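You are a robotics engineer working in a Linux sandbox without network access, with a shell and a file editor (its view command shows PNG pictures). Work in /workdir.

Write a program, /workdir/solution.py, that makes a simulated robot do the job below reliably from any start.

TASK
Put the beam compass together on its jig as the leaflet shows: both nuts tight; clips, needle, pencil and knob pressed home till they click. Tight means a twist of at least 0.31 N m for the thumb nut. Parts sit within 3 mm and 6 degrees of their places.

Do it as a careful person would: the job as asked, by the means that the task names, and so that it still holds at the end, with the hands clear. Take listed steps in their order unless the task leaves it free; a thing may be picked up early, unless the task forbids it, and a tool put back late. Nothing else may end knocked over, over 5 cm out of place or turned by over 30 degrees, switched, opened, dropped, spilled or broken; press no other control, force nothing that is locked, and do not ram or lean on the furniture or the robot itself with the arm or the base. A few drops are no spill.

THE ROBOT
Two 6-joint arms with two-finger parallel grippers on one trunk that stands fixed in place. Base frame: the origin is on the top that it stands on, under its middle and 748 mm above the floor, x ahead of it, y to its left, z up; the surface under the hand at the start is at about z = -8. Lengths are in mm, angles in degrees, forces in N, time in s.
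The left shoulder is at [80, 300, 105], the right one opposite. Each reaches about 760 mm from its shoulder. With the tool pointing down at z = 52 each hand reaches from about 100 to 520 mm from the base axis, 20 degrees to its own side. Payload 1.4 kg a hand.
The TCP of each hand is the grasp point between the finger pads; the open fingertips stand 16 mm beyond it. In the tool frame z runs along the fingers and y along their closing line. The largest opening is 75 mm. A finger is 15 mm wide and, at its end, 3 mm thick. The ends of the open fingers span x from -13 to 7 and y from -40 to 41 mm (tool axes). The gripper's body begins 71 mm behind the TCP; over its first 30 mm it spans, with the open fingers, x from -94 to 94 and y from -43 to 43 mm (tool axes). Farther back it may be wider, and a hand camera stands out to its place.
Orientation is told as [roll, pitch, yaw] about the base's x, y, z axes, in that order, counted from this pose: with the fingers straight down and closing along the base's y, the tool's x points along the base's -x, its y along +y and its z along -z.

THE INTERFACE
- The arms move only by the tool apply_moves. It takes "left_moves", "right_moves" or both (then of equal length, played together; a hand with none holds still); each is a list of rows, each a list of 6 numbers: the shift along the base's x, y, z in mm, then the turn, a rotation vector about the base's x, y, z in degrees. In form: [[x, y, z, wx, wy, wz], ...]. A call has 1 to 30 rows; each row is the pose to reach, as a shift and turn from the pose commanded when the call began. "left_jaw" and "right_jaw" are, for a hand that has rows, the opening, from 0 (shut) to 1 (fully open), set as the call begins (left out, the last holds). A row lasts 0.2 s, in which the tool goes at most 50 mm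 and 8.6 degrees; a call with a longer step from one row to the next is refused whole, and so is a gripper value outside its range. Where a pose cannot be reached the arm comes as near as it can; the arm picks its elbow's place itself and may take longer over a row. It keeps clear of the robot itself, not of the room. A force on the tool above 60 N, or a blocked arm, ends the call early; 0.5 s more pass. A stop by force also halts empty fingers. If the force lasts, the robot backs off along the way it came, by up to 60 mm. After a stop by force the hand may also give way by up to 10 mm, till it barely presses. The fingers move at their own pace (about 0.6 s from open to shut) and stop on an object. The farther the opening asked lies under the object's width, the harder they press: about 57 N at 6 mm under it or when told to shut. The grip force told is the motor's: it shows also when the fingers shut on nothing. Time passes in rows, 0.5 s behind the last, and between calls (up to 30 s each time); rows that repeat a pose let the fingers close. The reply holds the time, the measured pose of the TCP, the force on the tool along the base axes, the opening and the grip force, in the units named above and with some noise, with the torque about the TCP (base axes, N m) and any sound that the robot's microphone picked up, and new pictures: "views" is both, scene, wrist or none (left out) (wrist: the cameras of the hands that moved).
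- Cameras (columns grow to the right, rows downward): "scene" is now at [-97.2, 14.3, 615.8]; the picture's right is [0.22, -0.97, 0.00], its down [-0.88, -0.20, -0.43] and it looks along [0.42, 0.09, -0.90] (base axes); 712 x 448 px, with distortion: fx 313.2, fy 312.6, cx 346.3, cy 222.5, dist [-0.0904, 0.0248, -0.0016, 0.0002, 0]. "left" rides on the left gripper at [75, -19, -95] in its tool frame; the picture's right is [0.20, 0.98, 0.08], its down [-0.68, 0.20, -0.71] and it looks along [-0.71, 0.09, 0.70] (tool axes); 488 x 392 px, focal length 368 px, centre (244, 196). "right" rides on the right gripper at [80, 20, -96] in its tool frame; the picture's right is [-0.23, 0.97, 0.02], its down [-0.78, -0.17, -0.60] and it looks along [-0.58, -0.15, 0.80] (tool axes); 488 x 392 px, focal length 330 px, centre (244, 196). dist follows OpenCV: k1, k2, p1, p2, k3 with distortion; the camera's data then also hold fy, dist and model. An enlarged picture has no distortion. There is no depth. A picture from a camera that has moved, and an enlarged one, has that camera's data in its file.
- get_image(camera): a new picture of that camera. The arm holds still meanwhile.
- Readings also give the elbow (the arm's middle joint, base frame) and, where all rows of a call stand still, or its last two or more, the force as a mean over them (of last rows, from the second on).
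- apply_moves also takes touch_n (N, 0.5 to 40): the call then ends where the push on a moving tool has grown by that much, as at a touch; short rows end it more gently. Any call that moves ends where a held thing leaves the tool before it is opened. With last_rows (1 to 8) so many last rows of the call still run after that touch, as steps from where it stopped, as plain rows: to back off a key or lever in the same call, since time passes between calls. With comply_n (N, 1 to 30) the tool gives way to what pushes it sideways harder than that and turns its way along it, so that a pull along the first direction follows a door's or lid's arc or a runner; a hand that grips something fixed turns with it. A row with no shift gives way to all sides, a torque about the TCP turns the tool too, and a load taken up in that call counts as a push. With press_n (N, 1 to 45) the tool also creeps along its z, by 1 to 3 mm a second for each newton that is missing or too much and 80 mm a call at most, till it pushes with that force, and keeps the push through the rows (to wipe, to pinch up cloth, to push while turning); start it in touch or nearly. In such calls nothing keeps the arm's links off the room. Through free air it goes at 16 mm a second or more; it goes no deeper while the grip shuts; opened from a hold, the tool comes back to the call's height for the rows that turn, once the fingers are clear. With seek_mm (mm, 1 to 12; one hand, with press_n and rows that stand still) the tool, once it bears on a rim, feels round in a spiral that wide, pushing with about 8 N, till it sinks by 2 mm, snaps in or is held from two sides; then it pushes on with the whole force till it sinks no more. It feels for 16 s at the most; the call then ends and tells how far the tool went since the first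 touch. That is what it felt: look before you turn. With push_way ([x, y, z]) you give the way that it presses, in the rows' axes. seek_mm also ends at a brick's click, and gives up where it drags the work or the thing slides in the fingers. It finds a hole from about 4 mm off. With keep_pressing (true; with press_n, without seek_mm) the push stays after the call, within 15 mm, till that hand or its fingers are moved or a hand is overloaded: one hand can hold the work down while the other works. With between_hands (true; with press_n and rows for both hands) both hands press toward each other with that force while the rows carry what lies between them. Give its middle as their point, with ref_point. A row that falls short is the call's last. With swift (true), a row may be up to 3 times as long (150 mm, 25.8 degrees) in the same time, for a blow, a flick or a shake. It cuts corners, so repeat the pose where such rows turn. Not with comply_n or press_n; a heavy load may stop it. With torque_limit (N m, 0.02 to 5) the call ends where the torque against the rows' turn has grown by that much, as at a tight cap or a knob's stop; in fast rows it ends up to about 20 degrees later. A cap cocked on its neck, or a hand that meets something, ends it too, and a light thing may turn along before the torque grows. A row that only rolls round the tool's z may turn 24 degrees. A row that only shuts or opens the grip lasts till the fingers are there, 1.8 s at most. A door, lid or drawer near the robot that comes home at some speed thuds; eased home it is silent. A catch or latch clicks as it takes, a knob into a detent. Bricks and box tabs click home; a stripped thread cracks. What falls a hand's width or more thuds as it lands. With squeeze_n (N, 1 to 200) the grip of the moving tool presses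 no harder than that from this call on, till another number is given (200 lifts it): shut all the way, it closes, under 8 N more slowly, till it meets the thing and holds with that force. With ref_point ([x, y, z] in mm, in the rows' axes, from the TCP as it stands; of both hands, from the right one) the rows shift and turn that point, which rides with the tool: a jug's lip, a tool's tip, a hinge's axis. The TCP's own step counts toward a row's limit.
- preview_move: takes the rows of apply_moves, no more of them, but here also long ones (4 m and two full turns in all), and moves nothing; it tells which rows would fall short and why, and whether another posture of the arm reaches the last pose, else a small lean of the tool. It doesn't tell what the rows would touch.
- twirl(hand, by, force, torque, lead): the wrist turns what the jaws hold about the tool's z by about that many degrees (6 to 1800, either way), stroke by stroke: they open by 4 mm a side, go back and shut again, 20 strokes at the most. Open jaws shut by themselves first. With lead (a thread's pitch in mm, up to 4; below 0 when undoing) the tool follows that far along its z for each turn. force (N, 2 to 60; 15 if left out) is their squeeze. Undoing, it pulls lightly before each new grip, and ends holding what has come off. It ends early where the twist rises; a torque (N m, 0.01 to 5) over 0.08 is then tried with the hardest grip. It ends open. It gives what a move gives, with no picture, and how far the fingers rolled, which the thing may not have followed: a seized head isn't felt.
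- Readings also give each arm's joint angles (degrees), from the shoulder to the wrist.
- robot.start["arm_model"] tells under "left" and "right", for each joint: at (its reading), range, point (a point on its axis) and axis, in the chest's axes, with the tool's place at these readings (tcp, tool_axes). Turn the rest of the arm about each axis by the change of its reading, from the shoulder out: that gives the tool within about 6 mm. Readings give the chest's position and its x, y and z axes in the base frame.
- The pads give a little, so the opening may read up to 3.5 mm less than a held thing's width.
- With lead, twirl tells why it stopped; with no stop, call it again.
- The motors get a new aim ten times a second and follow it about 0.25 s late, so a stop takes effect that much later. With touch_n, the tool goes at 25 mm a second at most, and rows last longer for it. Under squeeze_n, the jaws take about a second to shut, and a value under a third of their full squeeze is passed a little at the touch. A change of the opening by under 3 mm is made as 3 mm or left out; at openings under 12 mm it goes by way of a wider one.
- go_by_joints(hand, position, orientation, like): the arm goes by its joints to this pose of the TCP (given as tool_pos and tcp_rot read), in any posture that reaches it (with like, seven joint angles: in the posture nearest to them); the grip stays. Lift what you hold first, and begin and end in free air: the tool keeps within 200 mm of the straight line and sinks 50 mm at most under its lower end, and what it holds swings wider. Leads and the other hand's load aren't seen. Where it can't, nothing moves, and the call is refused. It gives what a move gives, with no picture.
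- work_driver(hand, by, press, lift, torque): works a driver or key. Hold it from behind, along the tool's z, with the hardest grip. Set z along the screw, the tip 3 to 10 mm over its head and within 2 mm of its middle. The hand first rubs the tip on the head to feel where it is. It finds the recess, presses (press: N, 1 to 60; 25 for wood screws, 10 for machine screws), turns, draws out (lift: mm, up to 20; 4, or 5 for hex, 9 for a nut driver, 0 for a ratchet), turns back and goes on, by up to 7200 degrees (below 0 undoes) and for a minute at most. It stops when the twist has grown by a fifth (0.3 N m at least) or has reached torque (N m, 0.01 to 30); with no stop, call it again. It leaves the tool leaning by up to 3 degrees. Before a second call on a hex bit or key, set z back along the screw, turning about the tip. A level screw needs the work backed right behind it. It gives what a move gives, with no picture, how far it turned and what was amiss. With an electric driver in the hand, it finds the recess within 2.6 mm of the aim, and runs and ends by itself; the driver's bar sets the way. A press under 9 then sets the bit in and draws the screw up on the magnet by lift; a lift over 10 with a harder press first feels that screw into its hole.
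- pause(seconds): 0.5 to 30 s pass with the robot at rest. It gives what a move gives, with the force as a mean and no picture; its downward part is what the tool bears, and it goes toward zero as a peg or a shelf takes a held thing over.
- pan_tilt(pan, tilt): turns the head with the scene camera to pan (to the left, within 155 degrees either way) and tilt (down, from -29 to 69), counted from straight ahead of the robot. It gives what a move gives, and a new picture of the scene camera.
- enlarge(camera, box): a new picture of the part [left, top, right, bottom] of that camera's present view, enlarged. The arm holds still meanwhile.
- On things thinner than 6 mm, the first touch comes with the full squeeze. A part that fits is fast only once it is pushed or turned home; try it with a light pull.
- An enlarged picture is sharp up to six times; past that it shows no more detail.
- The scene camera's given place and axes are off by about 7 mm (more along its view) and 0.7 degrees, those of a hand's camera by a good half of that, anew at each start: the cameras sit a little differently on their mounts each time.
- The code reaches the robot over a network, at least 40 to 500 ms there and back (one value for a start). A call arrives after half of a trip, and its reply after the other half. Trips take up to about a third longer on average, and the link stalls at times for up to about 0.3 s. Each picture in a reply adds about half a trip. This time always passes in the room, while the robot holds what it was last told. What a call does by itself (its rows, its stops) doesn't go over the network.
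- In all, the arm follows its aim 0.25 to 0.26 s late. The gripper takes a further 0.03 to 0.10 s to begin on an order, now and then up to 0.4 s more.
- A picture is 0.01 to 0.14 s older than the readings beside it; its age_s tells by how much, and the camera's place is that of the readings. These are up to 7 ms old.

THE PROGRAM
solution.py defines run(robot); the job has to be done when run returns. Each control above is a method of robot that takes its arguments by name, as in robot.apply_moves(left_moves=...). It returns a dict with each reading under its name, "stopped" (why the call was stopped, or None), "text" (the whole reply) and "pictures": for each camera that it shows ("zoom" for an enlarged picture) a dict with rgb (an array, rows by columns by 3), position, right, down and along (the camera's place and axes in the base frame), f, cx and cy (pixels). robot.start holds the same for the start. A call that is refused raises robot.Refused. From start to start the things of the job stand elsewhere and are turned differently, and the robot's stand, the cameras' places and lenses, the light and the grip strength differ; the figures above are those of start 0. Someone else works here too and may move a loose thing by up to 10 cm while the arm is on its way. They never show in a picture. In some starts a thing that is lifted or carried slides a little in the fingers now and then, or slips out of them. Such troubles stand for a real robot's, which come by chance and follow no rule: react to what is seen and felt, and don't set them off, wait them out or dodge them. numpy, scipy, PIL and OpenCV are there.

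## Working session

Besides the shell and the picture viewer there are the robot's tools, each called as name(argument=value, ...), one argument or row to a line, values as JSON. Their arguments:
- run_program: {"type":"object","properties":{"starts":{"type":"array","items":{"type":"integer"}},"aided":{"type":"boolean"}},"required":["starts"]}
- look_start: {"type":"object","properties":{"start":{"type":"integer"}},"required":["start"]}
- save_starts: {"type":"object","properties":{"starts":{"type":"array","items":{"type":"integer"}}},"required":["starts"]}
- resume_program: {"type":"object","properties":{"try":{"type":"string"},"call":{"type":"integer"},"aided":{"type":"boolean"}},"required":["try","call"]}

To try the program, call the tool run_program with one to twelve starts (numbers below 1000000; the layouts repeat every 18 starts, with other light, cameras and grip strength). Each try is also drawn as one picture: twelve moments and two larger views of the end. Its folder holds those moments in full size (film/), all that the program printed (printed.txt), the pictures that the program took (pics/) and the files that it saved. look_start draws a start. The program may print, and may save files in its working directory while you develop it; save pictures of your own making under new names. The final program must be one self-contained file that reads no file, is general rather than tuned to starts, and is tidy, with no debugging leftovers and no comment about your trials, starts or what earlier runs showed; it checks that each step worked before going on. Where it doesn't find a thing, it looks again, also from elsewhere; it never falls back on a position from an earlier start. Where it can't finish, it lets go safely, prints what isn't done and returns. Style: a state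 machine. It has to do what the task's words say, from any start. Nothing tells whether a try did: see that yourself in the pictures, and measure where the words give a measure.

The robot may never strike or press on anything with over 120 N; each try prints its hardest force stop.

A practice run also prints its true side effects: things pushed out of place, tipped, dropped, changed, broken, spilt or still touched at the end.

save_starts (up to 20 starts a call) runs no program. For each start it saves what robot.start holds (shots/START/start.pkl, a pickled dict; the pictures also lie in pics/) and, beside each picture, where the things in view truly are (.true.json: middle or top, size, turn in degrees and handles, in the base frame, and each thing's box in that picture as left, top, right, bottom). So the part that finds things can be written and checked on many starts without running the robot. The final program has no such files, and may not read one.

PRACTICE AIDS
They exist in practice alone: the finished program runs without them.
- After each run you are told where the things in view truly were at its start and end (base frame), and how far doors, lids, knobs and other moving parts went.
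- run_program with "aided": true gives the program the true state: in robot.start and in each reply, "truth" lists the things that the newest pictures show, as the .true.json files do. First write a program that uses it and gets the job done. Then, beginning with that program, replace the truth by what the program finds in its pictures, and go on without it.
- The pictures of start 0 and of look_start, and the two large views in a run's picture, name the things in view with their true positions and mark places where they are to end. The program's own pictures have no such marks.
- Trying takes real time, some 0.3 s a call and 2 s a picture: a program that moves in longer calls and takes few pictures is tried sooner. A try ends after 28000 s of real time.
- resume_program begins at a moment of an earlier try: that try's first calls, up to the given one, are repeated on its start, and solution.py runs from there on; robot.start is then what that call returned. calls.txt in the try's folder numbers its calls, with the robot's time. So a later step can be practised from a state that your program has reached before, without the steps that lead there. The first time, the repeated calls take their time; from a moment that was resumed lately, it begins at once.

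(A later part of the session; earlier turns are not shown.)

```bash
cd /workdir && cp -r src bak/src_046 && wc -l src/*.py && cat dev/mk.sh && cat dev/full.py && ls runs | tail -20 && df -h . | tail -1
```

```text
   144 src/a_geometry.py
   129 src/b_shapes.py
   222 src/c_parts.py
   265 src/d_vision.py
   235 src/e_belief.py
   347 src/f_eyes.py
   367 src/g_arms.py
   286 src/h_planner.py
   169 src/i_assembly.py
   350 src/j_hands.py
   404 src/k_job.py
  2918 total
#!/bin/bash
# usage: dev/mk.sh script.py [RESUME path]
cd /workdir; (cat src/*.py dev/harness.py; echo "RESUME='$2'"; cat $1) > solution.py; python3 -m py_compile solution.py
for d in runs/*; do n=${d#runs/}; [[ ${n:0:3} > 011 ]] && [ -n "$(find $d -maxdepth 0 -mmin +400)" ] && rm -rf $d/pics; done; true
def main(robot):
    global QUIET
    Job(robot).run(); QUIET=False
041_start148
041_start149
041_start150
041_start151
041_start152
041_start153
041_start154
041_start156
041_start158
042_start148
042_start149
042_start152
042_start153
042_start154
042_start156
042_start158
043_start156
044_start154
045_start149
046_start149
/dev/vda        252G   24G   59G  29% /
```

```bash
cd /workdir && cat src/k_job.py
```

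```text
# --------------------------------------------------------------------------- the state machine

MOST_SETBACKS = 10
AWKWARD_COST = 40
PRESSING_ROOM = Shape([box(45, 100, (80, 300), "paper")], spacing=100)
KIT = {"jig": JIG, "leaflet": LEAFLET, "beam board": BEAM_BOARD, "needle head": NEEDLE_HEAD, "pencil head": PENCIL_HEAD,
       "pencil": PENCIL, "needle": NEEDLE, "pad 1": PAD, "pad 2": PAD, "nut 1": NUT, "nut 2": NUT,
       "clip 1": CLIP, "clip 2": CLIP, "knob": KNOB, "beam": BEAM, "head board": HEAD_BOARD}
BOARD_SEATS = {BEAM: [(48, 0, 17.3)], NEEDLE: HOLDER_SEATS, PENCIL: HOLDER_SEATS}


class State(Enum):
    """Each state's value names the method of Job that does its work and returns the next state."""
    CLEAR_VIEW = "clear_view"
    CHOOSE_STEP = "choose_step"
    SURVEY = "survey"
    CALIBRATE = "calibrate"
    LOCATE = "locate"
    APPROACH = "approach"
    PLAN = "plan"
    TAKE = "take"
    CARRY = "carry"
    SET_DOWN = "set_down"
    HAND_OVER = "hand_over"
    PUT_BACK = "put_back"
    INSERT = "insert"
    STOW = "stow"
    SLIDE = "slide"
    PLACE = "place"
    SCREW = "screw"
    BRACE = "brace"
    PRESS = "press"
    VERIFY = "verify"
    END_STEP = "end_step"
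    STAND_UP = "stand_up"
    RECOVER = "recover"
    INSPECT = "inspect"
    REPORT = "report"
    DONE = None


@dataclass
class Attempt:
    """What has happened so far in the present step."""
    setbacks: list = field(default_factory=list)
    refuted: list = field(default_factory=list)
    shunned: list = field(default_factory=list)
    stops: int = 0
    origin: np.ndarray = None
    second_chance: bool = False


class Job:
    def __init__(self, robot):
        self.link = Link(robot)
        self.things = {name: Thing(name, kind) for name, kind in KIT.items()}
        self.jig = self.things["jig"]
        self.belief = Belief(list(self.things.values()))
        self.eyes = Eyes(self.link, self.belief)
        self.finder = Finder(self.eyes, self.jig)
        self.room = Room(self.belief, self.eyes, self.jig)
        self.assembly = Assembly(self.things, self.belief, self.eyes)
        self.hands = {name: Hand(Arm(name, self.link, self.belief, self.room), self.eyes, self.assembly)
                      for name in HANDS}
        self.state, self.todo, self.uncalibrated = State.CLEAR_VIEW, list(STEPS), list(HANDS)
        self.hand, self.move, self.attempt, self.upright = self.hands["left"], None, Attempt(), True

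    @property
    def step(self):
        return (self.todo or STEPS[-1:])[0]

    @property
    def part(self):
        return self.things[self.step.part]

    def other(self, hand):
        return self.hands[HANDS[hand.name == "left"]]

    def run(self):
        while self.state is not State.DONE:
            try:
                self.state = getattr(self, self.state.value)()
            except Trouble as trouble:
                print(f"{self.state.name}: {trouble}")
                self.attempt.setbacks.append(trouble)
                self.state = State.RECOVER if len(self.attempt.setbacks) <= MOST_SETBACKS + 3 else State.REPORT

    def hands_near(self, point):
        return sorted(self.hands.values(), key=lambda hand: length(ARM_FOOT[hand.name] - point))

    def park_hands(self):
        for hand in self.hands.values():
            hand.park()

    def reachable(self, name, tool):
        other = self.other(self.hands[name])
        if not other.arm.held():
            other.park()
        return self.hands[name].arm.reaches(tool)

    def seek(self, thing, camera="scene", cells=None, likely=()):
        """Searches for a thing: on its seats on the beam board, then outward from where it was last known."""
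        board = self.things["beam board"]
        seats = BOARD_SEATS.get(thing.kind, []) if board.located else []
        likely = [*likely, *(self.belief.pose(board) @ frame(np.array(seat) * self.belief.scale, Z * 90) for seat in seats)]
        cells = cells or cells_near(thing.hint)[:9 if thing.kind.grips and len(self.attempt.setbacks) < 2 else None]
        return self.finder.find(camera, thing, cells, likely, self.attempt.refuted)

    def seek_by_hand(self, thing, likely=()):
        """Searches with the hands' cameras, which see behind what stands in the scene camera's way."""
        for cell in [thing.hint * (1, 1, 0), *cells_near(thing.hint)[:6]]:
            for hand in self.hands_near(cell):
                self.other(hand).park()
                self.finder.tiles.clear()
                if hand.view(cell, 330) and self.seek(thing, hand.name, [cell], likely):
                    return True
        return False

    def confirm_from_afar(self, spot, pose):
        for hand in self.hands_near(spot):
            self.other(hand).park()
            if hand.view(spot, 220) and self.finder.confirm(hand.name, self.part, pose):
                self.hand = hand
                return True
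        return False

    def adopt(self, move):
        if move is None:
            raise Unreachable(self.part)
        self.move, self.hand = move, self.hands[move.hand]

    def next_move(self, leeway, giver=None):
        planner = Planner(self.room, self.part, self.step.lift, self.attempt.shunned)
        if self.step.fastening == "slide":
            return planner.sliding_move(self.assembly.seat(self.step), self.reachable)
        return planner.first_move(self.assembly.seat(self.step), self.step.fastening == "screw", leeway,
                                  self.attempt.stops, self.reachable, giver)

    def clear_view(self):
        for hand in self.hands.values():
            hand.arm.relax()
            hand.arm.follow([hand.arm.raised(hand.arm.joints, 150), PARKED[hand.name]], 30)
        return State.CHOOSE_STEP

    def choose_step(self):
        if len(self.attempt.setbacks) > MOST_SETBACKS:
            self.park_hands()
            return State.REPORT
        if not self.jig.located:
            return State.SURVEY
        if self.uncalibrated:
            return State.CALIBRATE
        if not self.upright:
            return State.STAND_UP
        if self.step.fastening == "stow" and len(self.attempt.setbacks) + self.attempt.stops > 0:
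            return State.END_STEP
        return State.LOCATE if self.todo else State.INSPECT

    def survey(self):
        """Finds the jig and everything around it."""
        self.park_hands()
        self.finder.tiles.clear()
        self.eyes.turn_head(self.jig.hint)
        self.eyes.balance("scene")
        if not (self.seek(self.jig) or self.seek_by_hand(self.jig)):
            raise Trouble("the jig was not found")
        leaflet = self.things["leaflet"]
        behind = self.belief.pose(self.jig) @ LEAFLET.resting(LEAFLET.rests[0][0], 0, 275 * Y, 1)
        self.belief.put(leaflet, behind, spread((40, 40, 3), (0.5, 0.5, 5)))
        self.eyes.look("scene", [leaflet], border=40)
        for thing in self.things.values():
            if not thing.located:
                side = -1 if re.search("head|pad|nut", thing.name) else 1
                thing.hint = carry(self.belief.pose(self.jig), 250 * side * X)
                (self.finder.trace_board if thing.name == "head board" else self.seek)(thing)
        return State.CHOOSE_STEP

    def calibrate(self):
        self.park_hands()
        self.hands[self.uncalibrated[0]].calibrate()
        self.uncalibrated.pop(0)
        self.todo = self.assembly.precautions() + STEPS
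        return State.CHOOSE_STEP

    def locate(self):
        """Makes sure of the jig's place and the part's, and after a setback of the boards' too."""
        boards = [thing for thing in self.belief.located() if thing.kind.fittings and self.attempt.setbacks]
        for thing in (self.jig, *boards, self.part):
            if thing.located and self.eyes.look("scene", [thing], border=30) == [False]:
                self.belief.lose(thing)
        if not all(thing.located for thing in (self.jig, *boards)):
            return State.SURVEY
        if not self.part.located:
            self.park_hands()
            self.finder.tiles.clear()
            likely = [self.assembly.seat(self.step) @ frame(Z * self.step.rest)] if self.attempt.origin is not None else []
            if not (self.seek(self.part, likely=likely) or self.seek_by_hand(self.part, likely)):
                self.attempt.refuted.clear()
                raise Trouble(f"the {self.part.name} was not found")
        return State.APPROACH

    def approach(self):
        """Takes a close look at the part, which a former try may have left on its seat."""
        move, spot = self.next_move(leeway=15), self.eyes.corners(self.part).mean(axis=0)
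        pose = self.belief.pose(self.part)
        if move:
            self.adopt(move)
            self.hand.approach(self.part, move)
        if not (move and self.hand.sees(self.part) and self.finder.confirm(self.hand.name, self.part, pose)
                or self.confirm_from_afar(spot, pose)):
            self.belief.lose(self.part)
            self.attempt.refuted.append(spot)
            raise Trouble(f"the {self.part.name} is not where it was")
        if self.assembly.entered(self.step) and self.step.fastening in ("press", "stow"):
            return State.VERIFY if self.step.fastening == "press" else State.END_STEP
        if self.assembly.seated(self.step) and self.step.fastening == "place":
            return State.VERIFY
        self.finder.settle(self.part)
        return State.PLAN

    def plan(self):
        move, held = self.next_move(leeway=2 + len(self.attempt.setbacks)), self.part.carrier in HANDS
        if not (held or move and move.cost < AWKWARD_COST or any(step.fastening == "slide" for step in self.todo)):
            self.todo[:1] = self.assembly.with_room(self.step)
            if self.step.fastening == "slide":
                return State.CHOOSE_STEP
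        self.adopt(move)
        if held:
            return State.CARRY
        return State.END_STEP if self.step.fastening == "stow" and self.move.ending != "insert" else State.TAKE

    def take(self):
        self.hand.grip(self.part, self.move)
        if self.step.fastening == "slide" or self.step.fastening == "screw" and self.assembly.entered(self.step):
            return State(self.step.fastening)
        tool = self.hand.arm.pose
        self.attempt.origin = moved(tool, (self.belief.pose(self.part) - tool)[:3, 3] * (1, 1, 0))
        self.attempt.second_chance = True
        self.hand.lift(self.part, self.step.lift)
        return State.PLAN

    def carry(self):
        self.hand.hover(moved(self.move.target, Z * self.step.lift) @ inverse(self.part.pose), 25)
        self.hand.inspect_grip(self.part)
        return State(self.move.ending)

    def set_down(self):
        self.hand.set_down(self.part, self.move)
        self.attempt.stops += 1
        if self.attempt.stops > 3:
            raise Trouble(f"the {self.step.part} was set down too often")
        return State.CHOOSE_STEP

    def hand_over(self):
        giver = self.hand
        self.attempt.stops += 1
        self.adopt(self.next_move(leeway=0.1, giver=giver.name))
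        self.hand.grip(self.part, self.move)
        if not self.hand.holds():
            raise Trouble(f"the {self.hand.name} hand missed the {self.step.part}")
        giver.let_go(self.part, 50, self.hand.name)
        self.hand.lift(self.part, 10)
        return State.PLAN

    def put_back(self):
        """Brings the part back to its spot, with the tool as high and as turned as when it took it."""
        pose = self.attempt.origin @ self.part.pose
        self.move.target = self.move.place = moved(pose, (self.attempt.origin - pose)[:3, 3] * (1, 1, 0))
        self.hand.hover(moved(self.move.target, Z * self.step.lift) @ inverse(self.part.pose), 25)
        return State.SET_DOWN

    def insert(self):
        """After a setback the other hand's camera watches too, and the hand feels around for longer."""
        self.link.clicked, helper = False, self.other(self.hand)
        if self.attempt.setbacks and helper.view(self.assembly.nose(self.step), 240):
            self.hand.insert(self.step, [helper.name], (0, 2 * Y, -2 * Y, X, -X, 3 * Y, -3 * Y, Z, -Z))
            helper.park()
        else:
            self.hand.insert(self.step, [], (0, 0, Y, -Y))
        return State.PLACE if self.step.fastening == "press" else State(self.step.fastening)

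    def stow(self):
        self.hand.lower(self.step)
        self.hand.let_go(self.part, self.move.standoff, None)
        if self.eyes.misses(self.hand.name, self.part):
            raise Missing(self.part)
        return State.END_STEP

    def slide(self):
        shift = self.hand.drag(self.part, self.assembly.seat(self.step), self.move.standoff)
        self.assembly.follow_board(shift)
        return State.END_STEP

    def place(self):
        self.hand.lower(self.step)
        self.hand.let_go(self.part, self.move.standoff, self.jig)
        return State.VERIFY

    def screw(self):
        self.hand.screw(self.step)
        return State.VERIFY

    def brace(self):
        """The far hand takes hold of the beam."""
        presser, beam = self.hands[self.step.presser], self.things["beam"]
        presser.park()
        self.upright = False
        kept_free = PRESSING_ROOM, self.assembly.seat(self.step) @ frame(Z * self.part.kind.grips[0].point[2]), 1
        self.adopt(Planner(self.room, beam).pushing_grips(self.other(presser).name, [kept_free])[0])
        self.hand.grip(beam, self.move)
        return State.PRESS

    def press(self):
        helper, arm = self.hand, self.other(self.hand).arm
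        neighbours = [(shape, pose, 1) for shape, pose in self.eyes.body(helper.name)]
        moves = Planner(self.room, self.part, 0, self.attempt.shunned).pushing_grips(arm.hand, neighbours)
        self.adopt(next((move for force, extra in ((36, 3), (26, 12)) for move in moves if move.cost < moves[0].cost + extra
                         and arm.can_push(self.belief.pose(self.part) @ move.tool, move.standoff, force)), moves[0]))
        self.hand.grip(self.part, self.move)
        self.hand.press(self.step, helper)
        self.hand.let_go(self.part, self.move.standoff, self.jig)
        helper.let_go(self.things["beam"], 25, self.jig)
        if not self.link.clicked:
            raise Trouble(f"the {self.step.part} did not click")
        return State.VERIFY

    def verify(self):
        """A pressed part is home once it has clicked; any other has to be seen on its seat."""
        step = self.step
        pressed = step.fastening == "press" and self.link.clicked
        unpressed = step.fastening == "press" and not pressed
        self.assembly.unsettle()
        for height in (step.rest * unpressed, self.assembly.height(step)):
            self.assembly.expect(step, height)
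            if self.assembly.watch(step, self.hand.name, "scene") is not False or pressed:
                break
        else:
            raise Missing(self.part)
        if unpressed:
            return State.BRACE
        if not (pressed or self.assembly.seated(step)):
            raise Trouble(f"the {step.part} does not sit well")
        return State.END_STEP

    def end_step(self):
        self.todo.pop(0)
        self.attempt, self.link.clicked = Attempt(), False
        return State.CHOOSE_STEP

    def stand_up(self):
        """With its points in front the compass tips easily. Where it has, a hand stands it up again."""
        self.park_hands()
        self.upright = not self.assembly.tipped()
        if not self.upright:
            self.attempt.setbacks.append(Trouble("the compass has tipped"))
            for step in STEPS[:len(STEPS) - len(self.todo)]:
                self.assembly.expect(step)
            beam, hand = self.things["beam"], HANDS[len(self.attempt.setbacks) % 2]
            self.adopt(Planner(self.room, beam).pushing_grips(hand, spares=(32, 24))[0])
            self.hand.stand_up(beam, self.move)
        return State.CHOOSE_STEP

    def recover(self):
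        """Frees the hands from the work, and goes on from what is still in them."""
        trouble = self.attempt.setbacks[-1]
        self.upright &= self.step.fastening != "press"
        if len(self.attempt.setbacks) > 1 or not isinstance(trouble, Missing):
            self.attempt.shunned.append((self.hand.name, self.hand.arm.joints))
        for hand in [each for each in (self.hand, self.other(self.hand)) if not each.withdraw(self.step.lift)]:
            if not hand.withdraw(self.step.lift):
                raise Trouble(f"the {hand.name} hand does not come free")
        if self.part.located and self.part.carrier in HANDS:
            self.hand = self.hands[self.part.carrier]
            hopeful = self.step.taper or self.attempt.second_chance and not isinstance(trouble, Missing)
            self.attempt.second_chance = False
            return State.PLAN if hopeful and len(self.attempt.setbacks) <= MOST_SETBACKS else State.PUT_BACK
        if isinstance(trouble, Missing) and trouble.thing is self.part and self.part.located:
            if isinstance(trouble, Unreachable):
                self.attempt.refuted.append(self.eyes.corners(self.part).mean(axis=0))
            self.belief.lose(self.part)
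        return State.CHOOSE_STEP

    def inspect(self):
        """Looks the finished compass over, with each hand's camera in turn."""
        verdicts = {step.part: set() for step in STEPS}
        for hand in self.hands.values():
            self.other(hand).park()
            for step in STEPS * hand.view(self.assembly.seat(STEPS[2])[:3, 3], 300):
                self.assembly.expect(step)
                verdicts[step.part].add(self.assembly.watch(step, hand.name) and self.assembly.seated(step, 2))
                self.assembly.expect(step)
        self.park_hands()
        self.todo = [step for step in STEPS if verdicts[step.part] - {None} == {False}]
        return State.REPORT

    def report(self):
        print("Not done: " + ", ".join(step.part for step in self.todo) if self.todo else "The compass is assembled.")
        return State.DONE


def run(robot):
    Job(robot).run()
```

```bash
cd /workdir && cat src/j_hands.py
```

```text
# --------------------------------------------------------------------------- handling

TIGHT_TORQUE = 0.7  # N m as read, which includes the wrist's friction
SEATED_TORQUE = 0.2
FULL_SQUEEZE, LIGHT_SQUEEZE = 200, 20


def tolerance(axes, shifts, turns):
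    return np.kron(np.eye(2), axes[:3, :3]) @ np.sqrt(spread(shifts, turns))


class Hand:
    """What one arm can do, guided by its camera."""

    def __init__(self, arm, eyes, assembly):
        self.arm, self.eyes, self.assembly = arm, eyes, assembly
        self.name, self.link, self.belief, self.room = arm.hand, arm.link, arm.belief, arm.room

    @property
    def parked(self):
        return np.abs(self.arm.joints - PARKED[self.name]).max() < 5

    def park(self):
        if not self.parked:
            self.arm.travel(PARKED[self.name])

    def withdraw(self, lift):
        """Ends every push, and lifts what the hand carries or else lets go and parks. False where that fails."""
        arm = self.arm
        try:
            arm.relax()
            if arm.held() and self.holds():
                arm.slide(moved(arm.pose, Z * lift), 6)
                return True
            for thing in arm.held():
                self.belief.lose(thing)
            if not self.parked:
                arm.set_jaw(arm.opening + 11 * self.holds())
                arm.slide(arm.pose @ frame(-Z * 30), 6)
                self.park()
        except Trouble:
            return False
        return True

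    def hover(self, tool, height, opening=None):
        """Goes to a place over a tool pose, higher than asked if there is no room."""
        joints = self.belief.joints_to_reach(self.name, tool)[0]
        places = [self.arm.raised(joints, height + more) for more in (0, 25, 50, 80)]
        self.arm.travel(places[np.minimum(self.arm.gaps(places, opening), 4).argmax()], opening)

    def sees(self, thing):
        middle = self.eyes.corners(thing).mean(axis=0)
        return self.room.sight(self.name, self.arm.joints, middle, self.room.obstacles(self.name, [thing]))[0] > 6

    def viewpoints(self, point, distance):
        """Joint angles, well clear of everything, at which the camera sees a point from that distance."""
        turns = [rotation(Z * yaw) @ rotation((roll, pitch, 0)) @ FINGERS_DOWN
                 for yaw in range(-180, 180, 20) for pitch in (-20, 0, 20, 40, 55) for roll in (-25, 0, 25)]
        ahead = carry(self.eyes.mount[self.name], unit((0, -0.15, 1)) * distance)
        tools = np.array([frame(point - turn @ ahead, turn) for turn in turns])
        joints, margins = self.belief.joints_to_reach(self.name, tools)
        joints = thinned(joints[(margins > 8) & (np.abs(joints[:, 0]) < 75)], 60)
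        if len(joints):
            probes = self.room.hand_probes(self.name, WIDEST_OPENING)
            joints = joints[self.room.gaps(self.name, joints, probes, self.room.obstacles(self.name), 46) > 45]
        return joints

    def view(self, point, distance):
        """Turns the camera to a point, if the arm can, and by choice along a free line of sight."""
        views = self.viewpoints(point, distance)
        if len(views):
            free = self.room.sight(self.name, views, point, self.room.obstacles(self.name))
            self.arm.travel(views[(np.linalg.norm(views - PARKED[self.name], axis=1) - 10 * free).argmin()], WIDEST_OPENING)
        return len(views) > 0

    def calibrate(self):
        """Shows the jig to the camera in postures that differ as much as may be."""
        arm, jig = self.arm, self.assembly.jig
        self.belief.forget(self.name, "foot", "joints", "sag", "play", "camera")
        views = np.vstack([self.viewpoints(carry(self.belief.pose(jig), 50 * Z), distance) for distance in (280, 380)])
        seen, verdicts = [arm.joints], []
        for count in range(min(7, len(views))):
            apart = np.linalg.norm(views[:, None] - np.array(seen), axis=2).min(axis=1)
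            seen.append(views[apart.argmax() if count else apart.argmin()])
            arm.travel(seen[-1], 40 if count == 0 else WIDEST_OPENING)
            if count == 0:
                self.eyes.balance(self.name)
                self.eyes.look_at_fingers(self.name)
                arm.set_jaw(WIDEST_OPENING)
            for _ in range(1 + (count < 2)):
                self.belief.doubt_errors(self.name, 0.25 * (count < 3))
                verdicts += self.eyes.look(self.name, [jig], border=40)
        if verdicts[-5:].count(False) > 1:
            raise Trouble(f"the {self.name} camera does not see the jig as it should")

    def aim(self, look, miss, allowed, tries, farthest=np.inf):
        """Looks and corrects by turns until the miss, a step and the point that it is about, is small enough.

        It leaves off where the hand is held up, rather than push on. Gives the last miss as a share of what is allowed."""
        last, futile = np.zeros(3), 0
        for count in range(tries + 1):
            look()
            step, point = miss()
            share = np.abs(np.linalg.solve(allowed, step)).max()
            last, futile = step[:3], (futile + 1) * (step[:3] @ last > 0.75 * last @ last > 4)
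            if share < 1 or count == tries or futile > 2 or length(last) > farthest:
                return share
            self.arm.correct(step, point, allowed)

    def aim_tips(self, look, goal, shifts, turns, worst=2.5, farthest=np.inf):
        def miss():
            tips = self.arm.pose @ frame(Z * FINGERTIP)
            return step_between(tips, goal() @ frame(Z * FINGERTIP)), tips[:3, 3]

        if self.aim(look, miss, tolerance(self.arm.pose, shifts, turns), 7, farthest) > worst:
            raise Trouble(f"the {self.name} hand does not get into place")

    def holds(self):
        return self.arm.opening > 2 and self.link.reading[f"{self.name}_gripper_force"] > 8

    def square(self, thing):
        """Supposes that the jaws have turned a thing flat against themselves, as surely as their opening fits that."""
        grip = max(thing.kind.grips, key=lambda each: abs(thing.pose[1, :3] @ each.axis))
        pinch, across = frame(np.array(grip.point) * self.belief.scale), thing.pose[:3, :3] @ grip.axis
        pose = moved(thing.pose @ pinch, turn=turn_onto(across, Y * across[1]))
        misfit = max(abs(self.arm.opening + 0.8 - grip.width * self.belief.scale) - 0.6, 0)
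        doubt = spread((1, 0.4, 1), (0.4, 1.5, 0.4)) + min(misfit, 1) * spread(1.5, 10)
        self.belief.put(thing, moved(pose, -Y * pose[1, 3]) @ inverse(pinch), doubt, self.name)

    def inspect_grip(self, thing):
        """Sees how the thing sits in the fingers, where it may have slid."""
        for shift, turn, least, passing in ((1, 1.5, SEEN, (True, None)), (4, 12, GONE, (True,))):
            self.belief.stir(thing, shift, turn)
            if self.holds() and self.eyes.look(self.name, [thing], least=least)[0] in passing:
                return
        raise Missing(thing)

    def look_around(self, thing):
        corners = self.eyes.corners(thing)
        around = [other for other in self.belief.located() if other is not thing and other.kind.shape.clearance(
            carry(inverse(self.belief.pose(other)), corners)).min() < 80]
        for other in around:
            if other.carrier is None and other.kind is not JIG:
                self.belief.stir(other, 1.5, 0.3)
        if around:
            self.eyes.look(self.name, around, corners, 90)

    def approach(self, thing, move):
        """Hovers over a thing and looks at what lies around it."""
        self.arm.relax()
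        self.hover(self.belief.pose(thing) @ move.tool @ frame(-Z * move.standoff), 45, max(move.opening, 50))
        self.look_around(thing)

    def grip(self, thing, move):
        """Shuts the jaws on a thing. As it is seen better, the hand follows it but keeps its own planned lean."""
        planned = self.belief.pose(thing) @ move.tool

        def goal(back):
            tips = self.belief.pose(thing) @ move.tool @ frame(Z * FINGERTIP)
            tips = moved(planned, (tips - planned)[:3, 3], turn_onto(planned[:3, 1], tips[:3, 1]))
            return tips @ frame(-Z * (FINGERTIP + back))

        def look():
            if self.eyes.misses(self.name, thing):
                raise Missing(thing)
            if self.belief.joints_to_reach(self.name, goal(0))[1] < 0:
                raise Trouble(f"the {self.name} hand cannot take the {thing.name} that way")

        if length(step_between(self.arm.pose, goal(move.standoff)) - 45 * np.eye(6)[2]) > 20:
            self.approach(thing, move)
            look()
        self.arm.slide(goal(move.standoff), 8, opening=move.opening)
        self.aim_tips(look, lambda: goal(move.standoff), (2, (move.opening - move.width) / 8, 2), 1.5)
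        self.arm.slide(goal(0), 4)
        self.aim_tips(look, lambda: goal(0), (1.2, 1.5, 1), 1.5, worst=4, farthest=9)
        self.arm.set_jaw(0, squeeze_n=FULL_SQUEEZE)
        if self.arm.opening > move.width + 3.5:
            raise Trouble(f"the {self.name} hand has caught more than the {thing.name}")

    def lift(self, thing, height):
        self.belief.hand_over(thing, self.name)
        if thing.kind.flat:
            self.square(thing)
        self.arm.slide(moved(self.arm.pose, Z * height), 6)
        self.inspect_grip(thing)

    def let_go(self, thing, standoff, carrier):
        self.arm.set_jaw(self.arm.opening + 11)
        self.belief.hand_over(thing, carrier)
        self.arm.slide(self.arm.pose @ frame(-Z * standoff), 6)

    def drag(self, pin, goal, standoff):
        """Leads a pin, which stays in its holder, to the goal's spot. Gives the shift."""
        start, shift = self.arm.pose, (goal - self.belief.pose(pin))[:3, 3] * (1, 1, 0)
        for way in (4 * Z, 4 * Z + shift):
            self.arm.slide(moved(start, way), 3, free=False)
        self.let_go(pin, standoff, None)
        return shift

    def set_down(self, thing, move):
        def goal(height):
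            return moved(move.target, Z * height) @ inverse(thing.pose)

        self.look_around(thing)
        self.arm.slide(goal(6), 6)
        self.aim_tips(lambda: self.look_around(thing), lambda: goal(5), (3, 3, 2.5), 2, worst=5, farthest=12)
        spot = self.belief.pose(thing)[:3, 3]
        self.arm.dip(spot, spot[2] - move.target[2, 3] + 1.5)
        self.let_go(thing, move.standoff, None)
        self.belief.put(thing, moved(move.place, (self.belief.pose(thing) - move.target)[:3, 3]), spread(3, 5))
        self.eyes.look(self.name, [thing])

    def insert(self, step, witnesses, ways):
        """Aims the held part just over its seat's mouth, a little aside in each of these ways, and dips it until it sinks."""
        arm, assembly = self.arm, self.assembly
        top, entry = (step.depth - step.taper) * self.belief.scale, np.clip(step.entry, 3, 7)
        entered = top - min(0.35 * step.entry, 4.5)

        def look():
            if assembly.watch(step, self.name, *witnesses) is False:
                self.inspect_grip(assembly.things[step.part])

        def aim_at(height, aside, ease):
            def miss():
                nose, away = assembly.nose(step), np.r_[aside[:2], height, 0, 0, aside[2]] - assembly.offset(step)
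                return np.kron(np.eye(2), assembly.seat(step)[:3, :3]) @ away - 4 * arm.lowering(nose), nose

            assembly.watch(step, "scene")
            allowed = ease * tolerance(assembly.seat(step), (*step.play[:2], 1), step.play[2:])
            allowed[:, 2] = 2 * arm.lowering(assembly.nose(step))
            if self.aim(look, miss, allowed, 14) > 1 and length(miss()[0][:3]) > 3.5:
                raise Trouble(f"the {step.part} does not get over its seat")

        assembly.watch(step, self.name, "scene")
        arm.slide(assembly.tool_for(step, top + step.taper + 6), 5)
        if step.taper:
            aim_at(top + step.taper, np.zeros(3), 2)
            arm.slide(assembly.tool_for(step, top + 6), 4)
        for way in ways:
            aim_at(top, 1.3 * np.multiply(way, (*step.play[:2], min(step.play[4], 1.5))), 1)
            for beyond in (1, 3):
                arm.dip(assembly.nose(step), assembly.height(step) - top + entry + beyond)
                assembly.unsettle()
                self.belief.stir(assembly.things[step.part], 0.3, 0.5)
                look()
                if assembly.height(step) < entered:
                    return
            arm.dip(assembly.nose(step), -4.5)
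        raise Trouble(f"the {step.part} does not enter")

    def lower(self, step):
        """Lets the entered part down as far as it goes without force. Where it sticks, the hand leans on it and stirs."""
        def sink(height, stirring=0):
            goal = self.assembly.tool_for(step, height)
            self.arm.slide(goal, 4, free=False)
            if stirring > 2:
                self.arm.circle(goal, stirring)
            self.belief.stir(self.assembly.things[step.part], 0.5, 0.5)
            self.assembly.unsettle()
            self.assembly.watch(step, self.name)

        if self.assembly.height(step) < step.rest + 1.2:
            return
        for beyond in (-1, 3, 6, 8, 10):
            sink(step.rest - beyond, 0.6 * beyond)
            slack = max(3.5, beyond * step.entry / 20 * (step.fastening != "place"))
            if self.assembly.height(step) < step.rest + (1.8 if step.base == "beam" and beyond < 8 else slack):
                return
        raise Trouble(f"the {step.part} sticks on its way down")

    def ring(self, step, height, grip):
        """Joint angles, clockwise, along the longest turn that the hand can make with this grip on the nut."""
        nut = self.assembly.seat(step) @ frame(Z * height)
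        poses = np.array([nut @ frame(turn=Z * yaw) @ grip for yaw in range(360, -360, -3)])
        joints, margins = self.belief.joints_to_reach(self.name, poses)
        return max((run[1:] for run in np.split(joints, np.flatnonzero(margins < 2))), key=len)

    def wind(self, step, grip):
        """Turns the held nut as far as the wrist goes. True once it is tight."""
        def ahead():
            ring = self.ring(step, max(self.assembly.height(step) - 1.5, -0.3), grip)
            return ring[ring[:, 5] < self.arm.joints[5] - 2]

        with contextlib.suppress(Stopped):
            while len(ahead()) > 2 and self.link.moment(self.name)[2] < SEATED_TORQUE:
                self.arm.follow(ahead()[:40], 33, free=False, squeeze_n=LIGHT_SQUEEZE, torque_limit=SEATED_TORQUE)
        for joints in ahead()[:15]:
            self.arm.play([joints] * 2, squeeze_n=FULL_SQUEEZE)
            if self.link.moment(self.name)[2] > TIGHT_TORQUE:
                self.arm.set_jaw(0)
                return True
        return False

    def screw(self, step):
        """Screws the nut down, stroke by stroke, until it is tight on its seat."""
        arm, assembly = self.arm, self.assembly
        grip = inverse(nearest_twin(NUT, self.belief.pose(assembly.things[step.part]), frame(), self.belief.scale)) @ arm.pose
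        regrips = [frame(3.5 * Z, rotation(-Y * lean) @ FINGERS_DOWN) @ frame(-Z * FINGERTIP) for lean in range(0, 25, 4)]
        regrip = max(regrips, key=lambda each: min(len(self.ring(step, step.depth + 4, each)), 60))
        for _ in range(40):
            height, start = assembly.height(step), arm.joints[5]
            assembly.expect(step, height)
            tight, grip = self.wind(step, grip), regrip
            assembly.unsettle()
            assembly.expect(step, max(height - (start - arm.joints[5]) / 240, 0))
            arm.set_jaw(56)
            if assembly.watch(step, self.name) is False:
                raise Missing(assembly.things[step.part])
            if tight and assembly.height(step) < 1.5:
                arm.slide(moved(arm.pose, Z * 22), 6)
                return
            ring = self.ring(step, assembly.height(step) + 1, grip)
            arm.follow(np.vstack([ring[ring[:, 5] > arm.joints[5]][::-1], ring[0]]), 45)
            goal = moved(self.belief.frames(self.name, ring[0])[6], -Z)
            self.aim_tips(lambda: assembly.watch(step, self.name), lambda: goal, (1.2, 2, 1.2), (2, 2, 10))
            arm.set_jaw(0, squeeze_n=LIGHT_SQUEEZE)
            arm.set_jaw(0)
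        raise Trouble(f"the {step.part} does not get tight")

    def stand_up(self, beam, move):
        """Shuts the jaws where the beam belongs, which draws a tipped compass upright, and presses it onto the jig."""
        def goal(back):
            return self.belief.pose(beam) @ move.tool @ frame(-Z * back)

        self.hover(goal(move.standoff), 45, move.opening)
        for back in (move.standoff, 0):
            self.arm.slide(goal(back), 5)
            self.aim_tips(lambda: self.eyes.look(self.name, [self.assembly.jig]), lambda: goal(back), 1.5, 1.5, worst=4)
        self.arm.set_jaw(0, squeeze_n=FULL_SQUEEZE)
        for force in (10, 0):
            self.arm.push(self.arm.motors, -force * Z)
        self.let_go(beam, move.standoff, self.assembly.jig)

    def press(self, step, helper):
        """Pushes the gripped part down ever harder until it clicks, while the helper keeps the beam from tipping."""
        across, up = self.belief.pose(self.assembly.jig)[:3, 1:3].T
        along, start, braced = np.cross(across, up), self.arm.pose, helper.arm.motors
        wrist = helper.arm.windup(braced)[:, 3:]
        for force in range(6, 49, 3):
            brace = 0.3 * force * across * (step.base != "beam") - (10 + 0.5 * force) * up
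            easing = -(along @ wrist) @ (brace @ wrist) / length(along @ wrist) ** 2
            helper.arm.push(braced, brace + along * np.clip(easing, -10, 10))
            joints = self.belief.joints_to_reach(self.name, moved(start, Z * (self.arm.pose - start)[2, 3]))[0]
            self.arm.push(joints, -force * up)
            if self.link.clicked:
                break
        for arm in (self.arm, helper.arm):
            arm.push(arm.motors, np.zeros(3))
```

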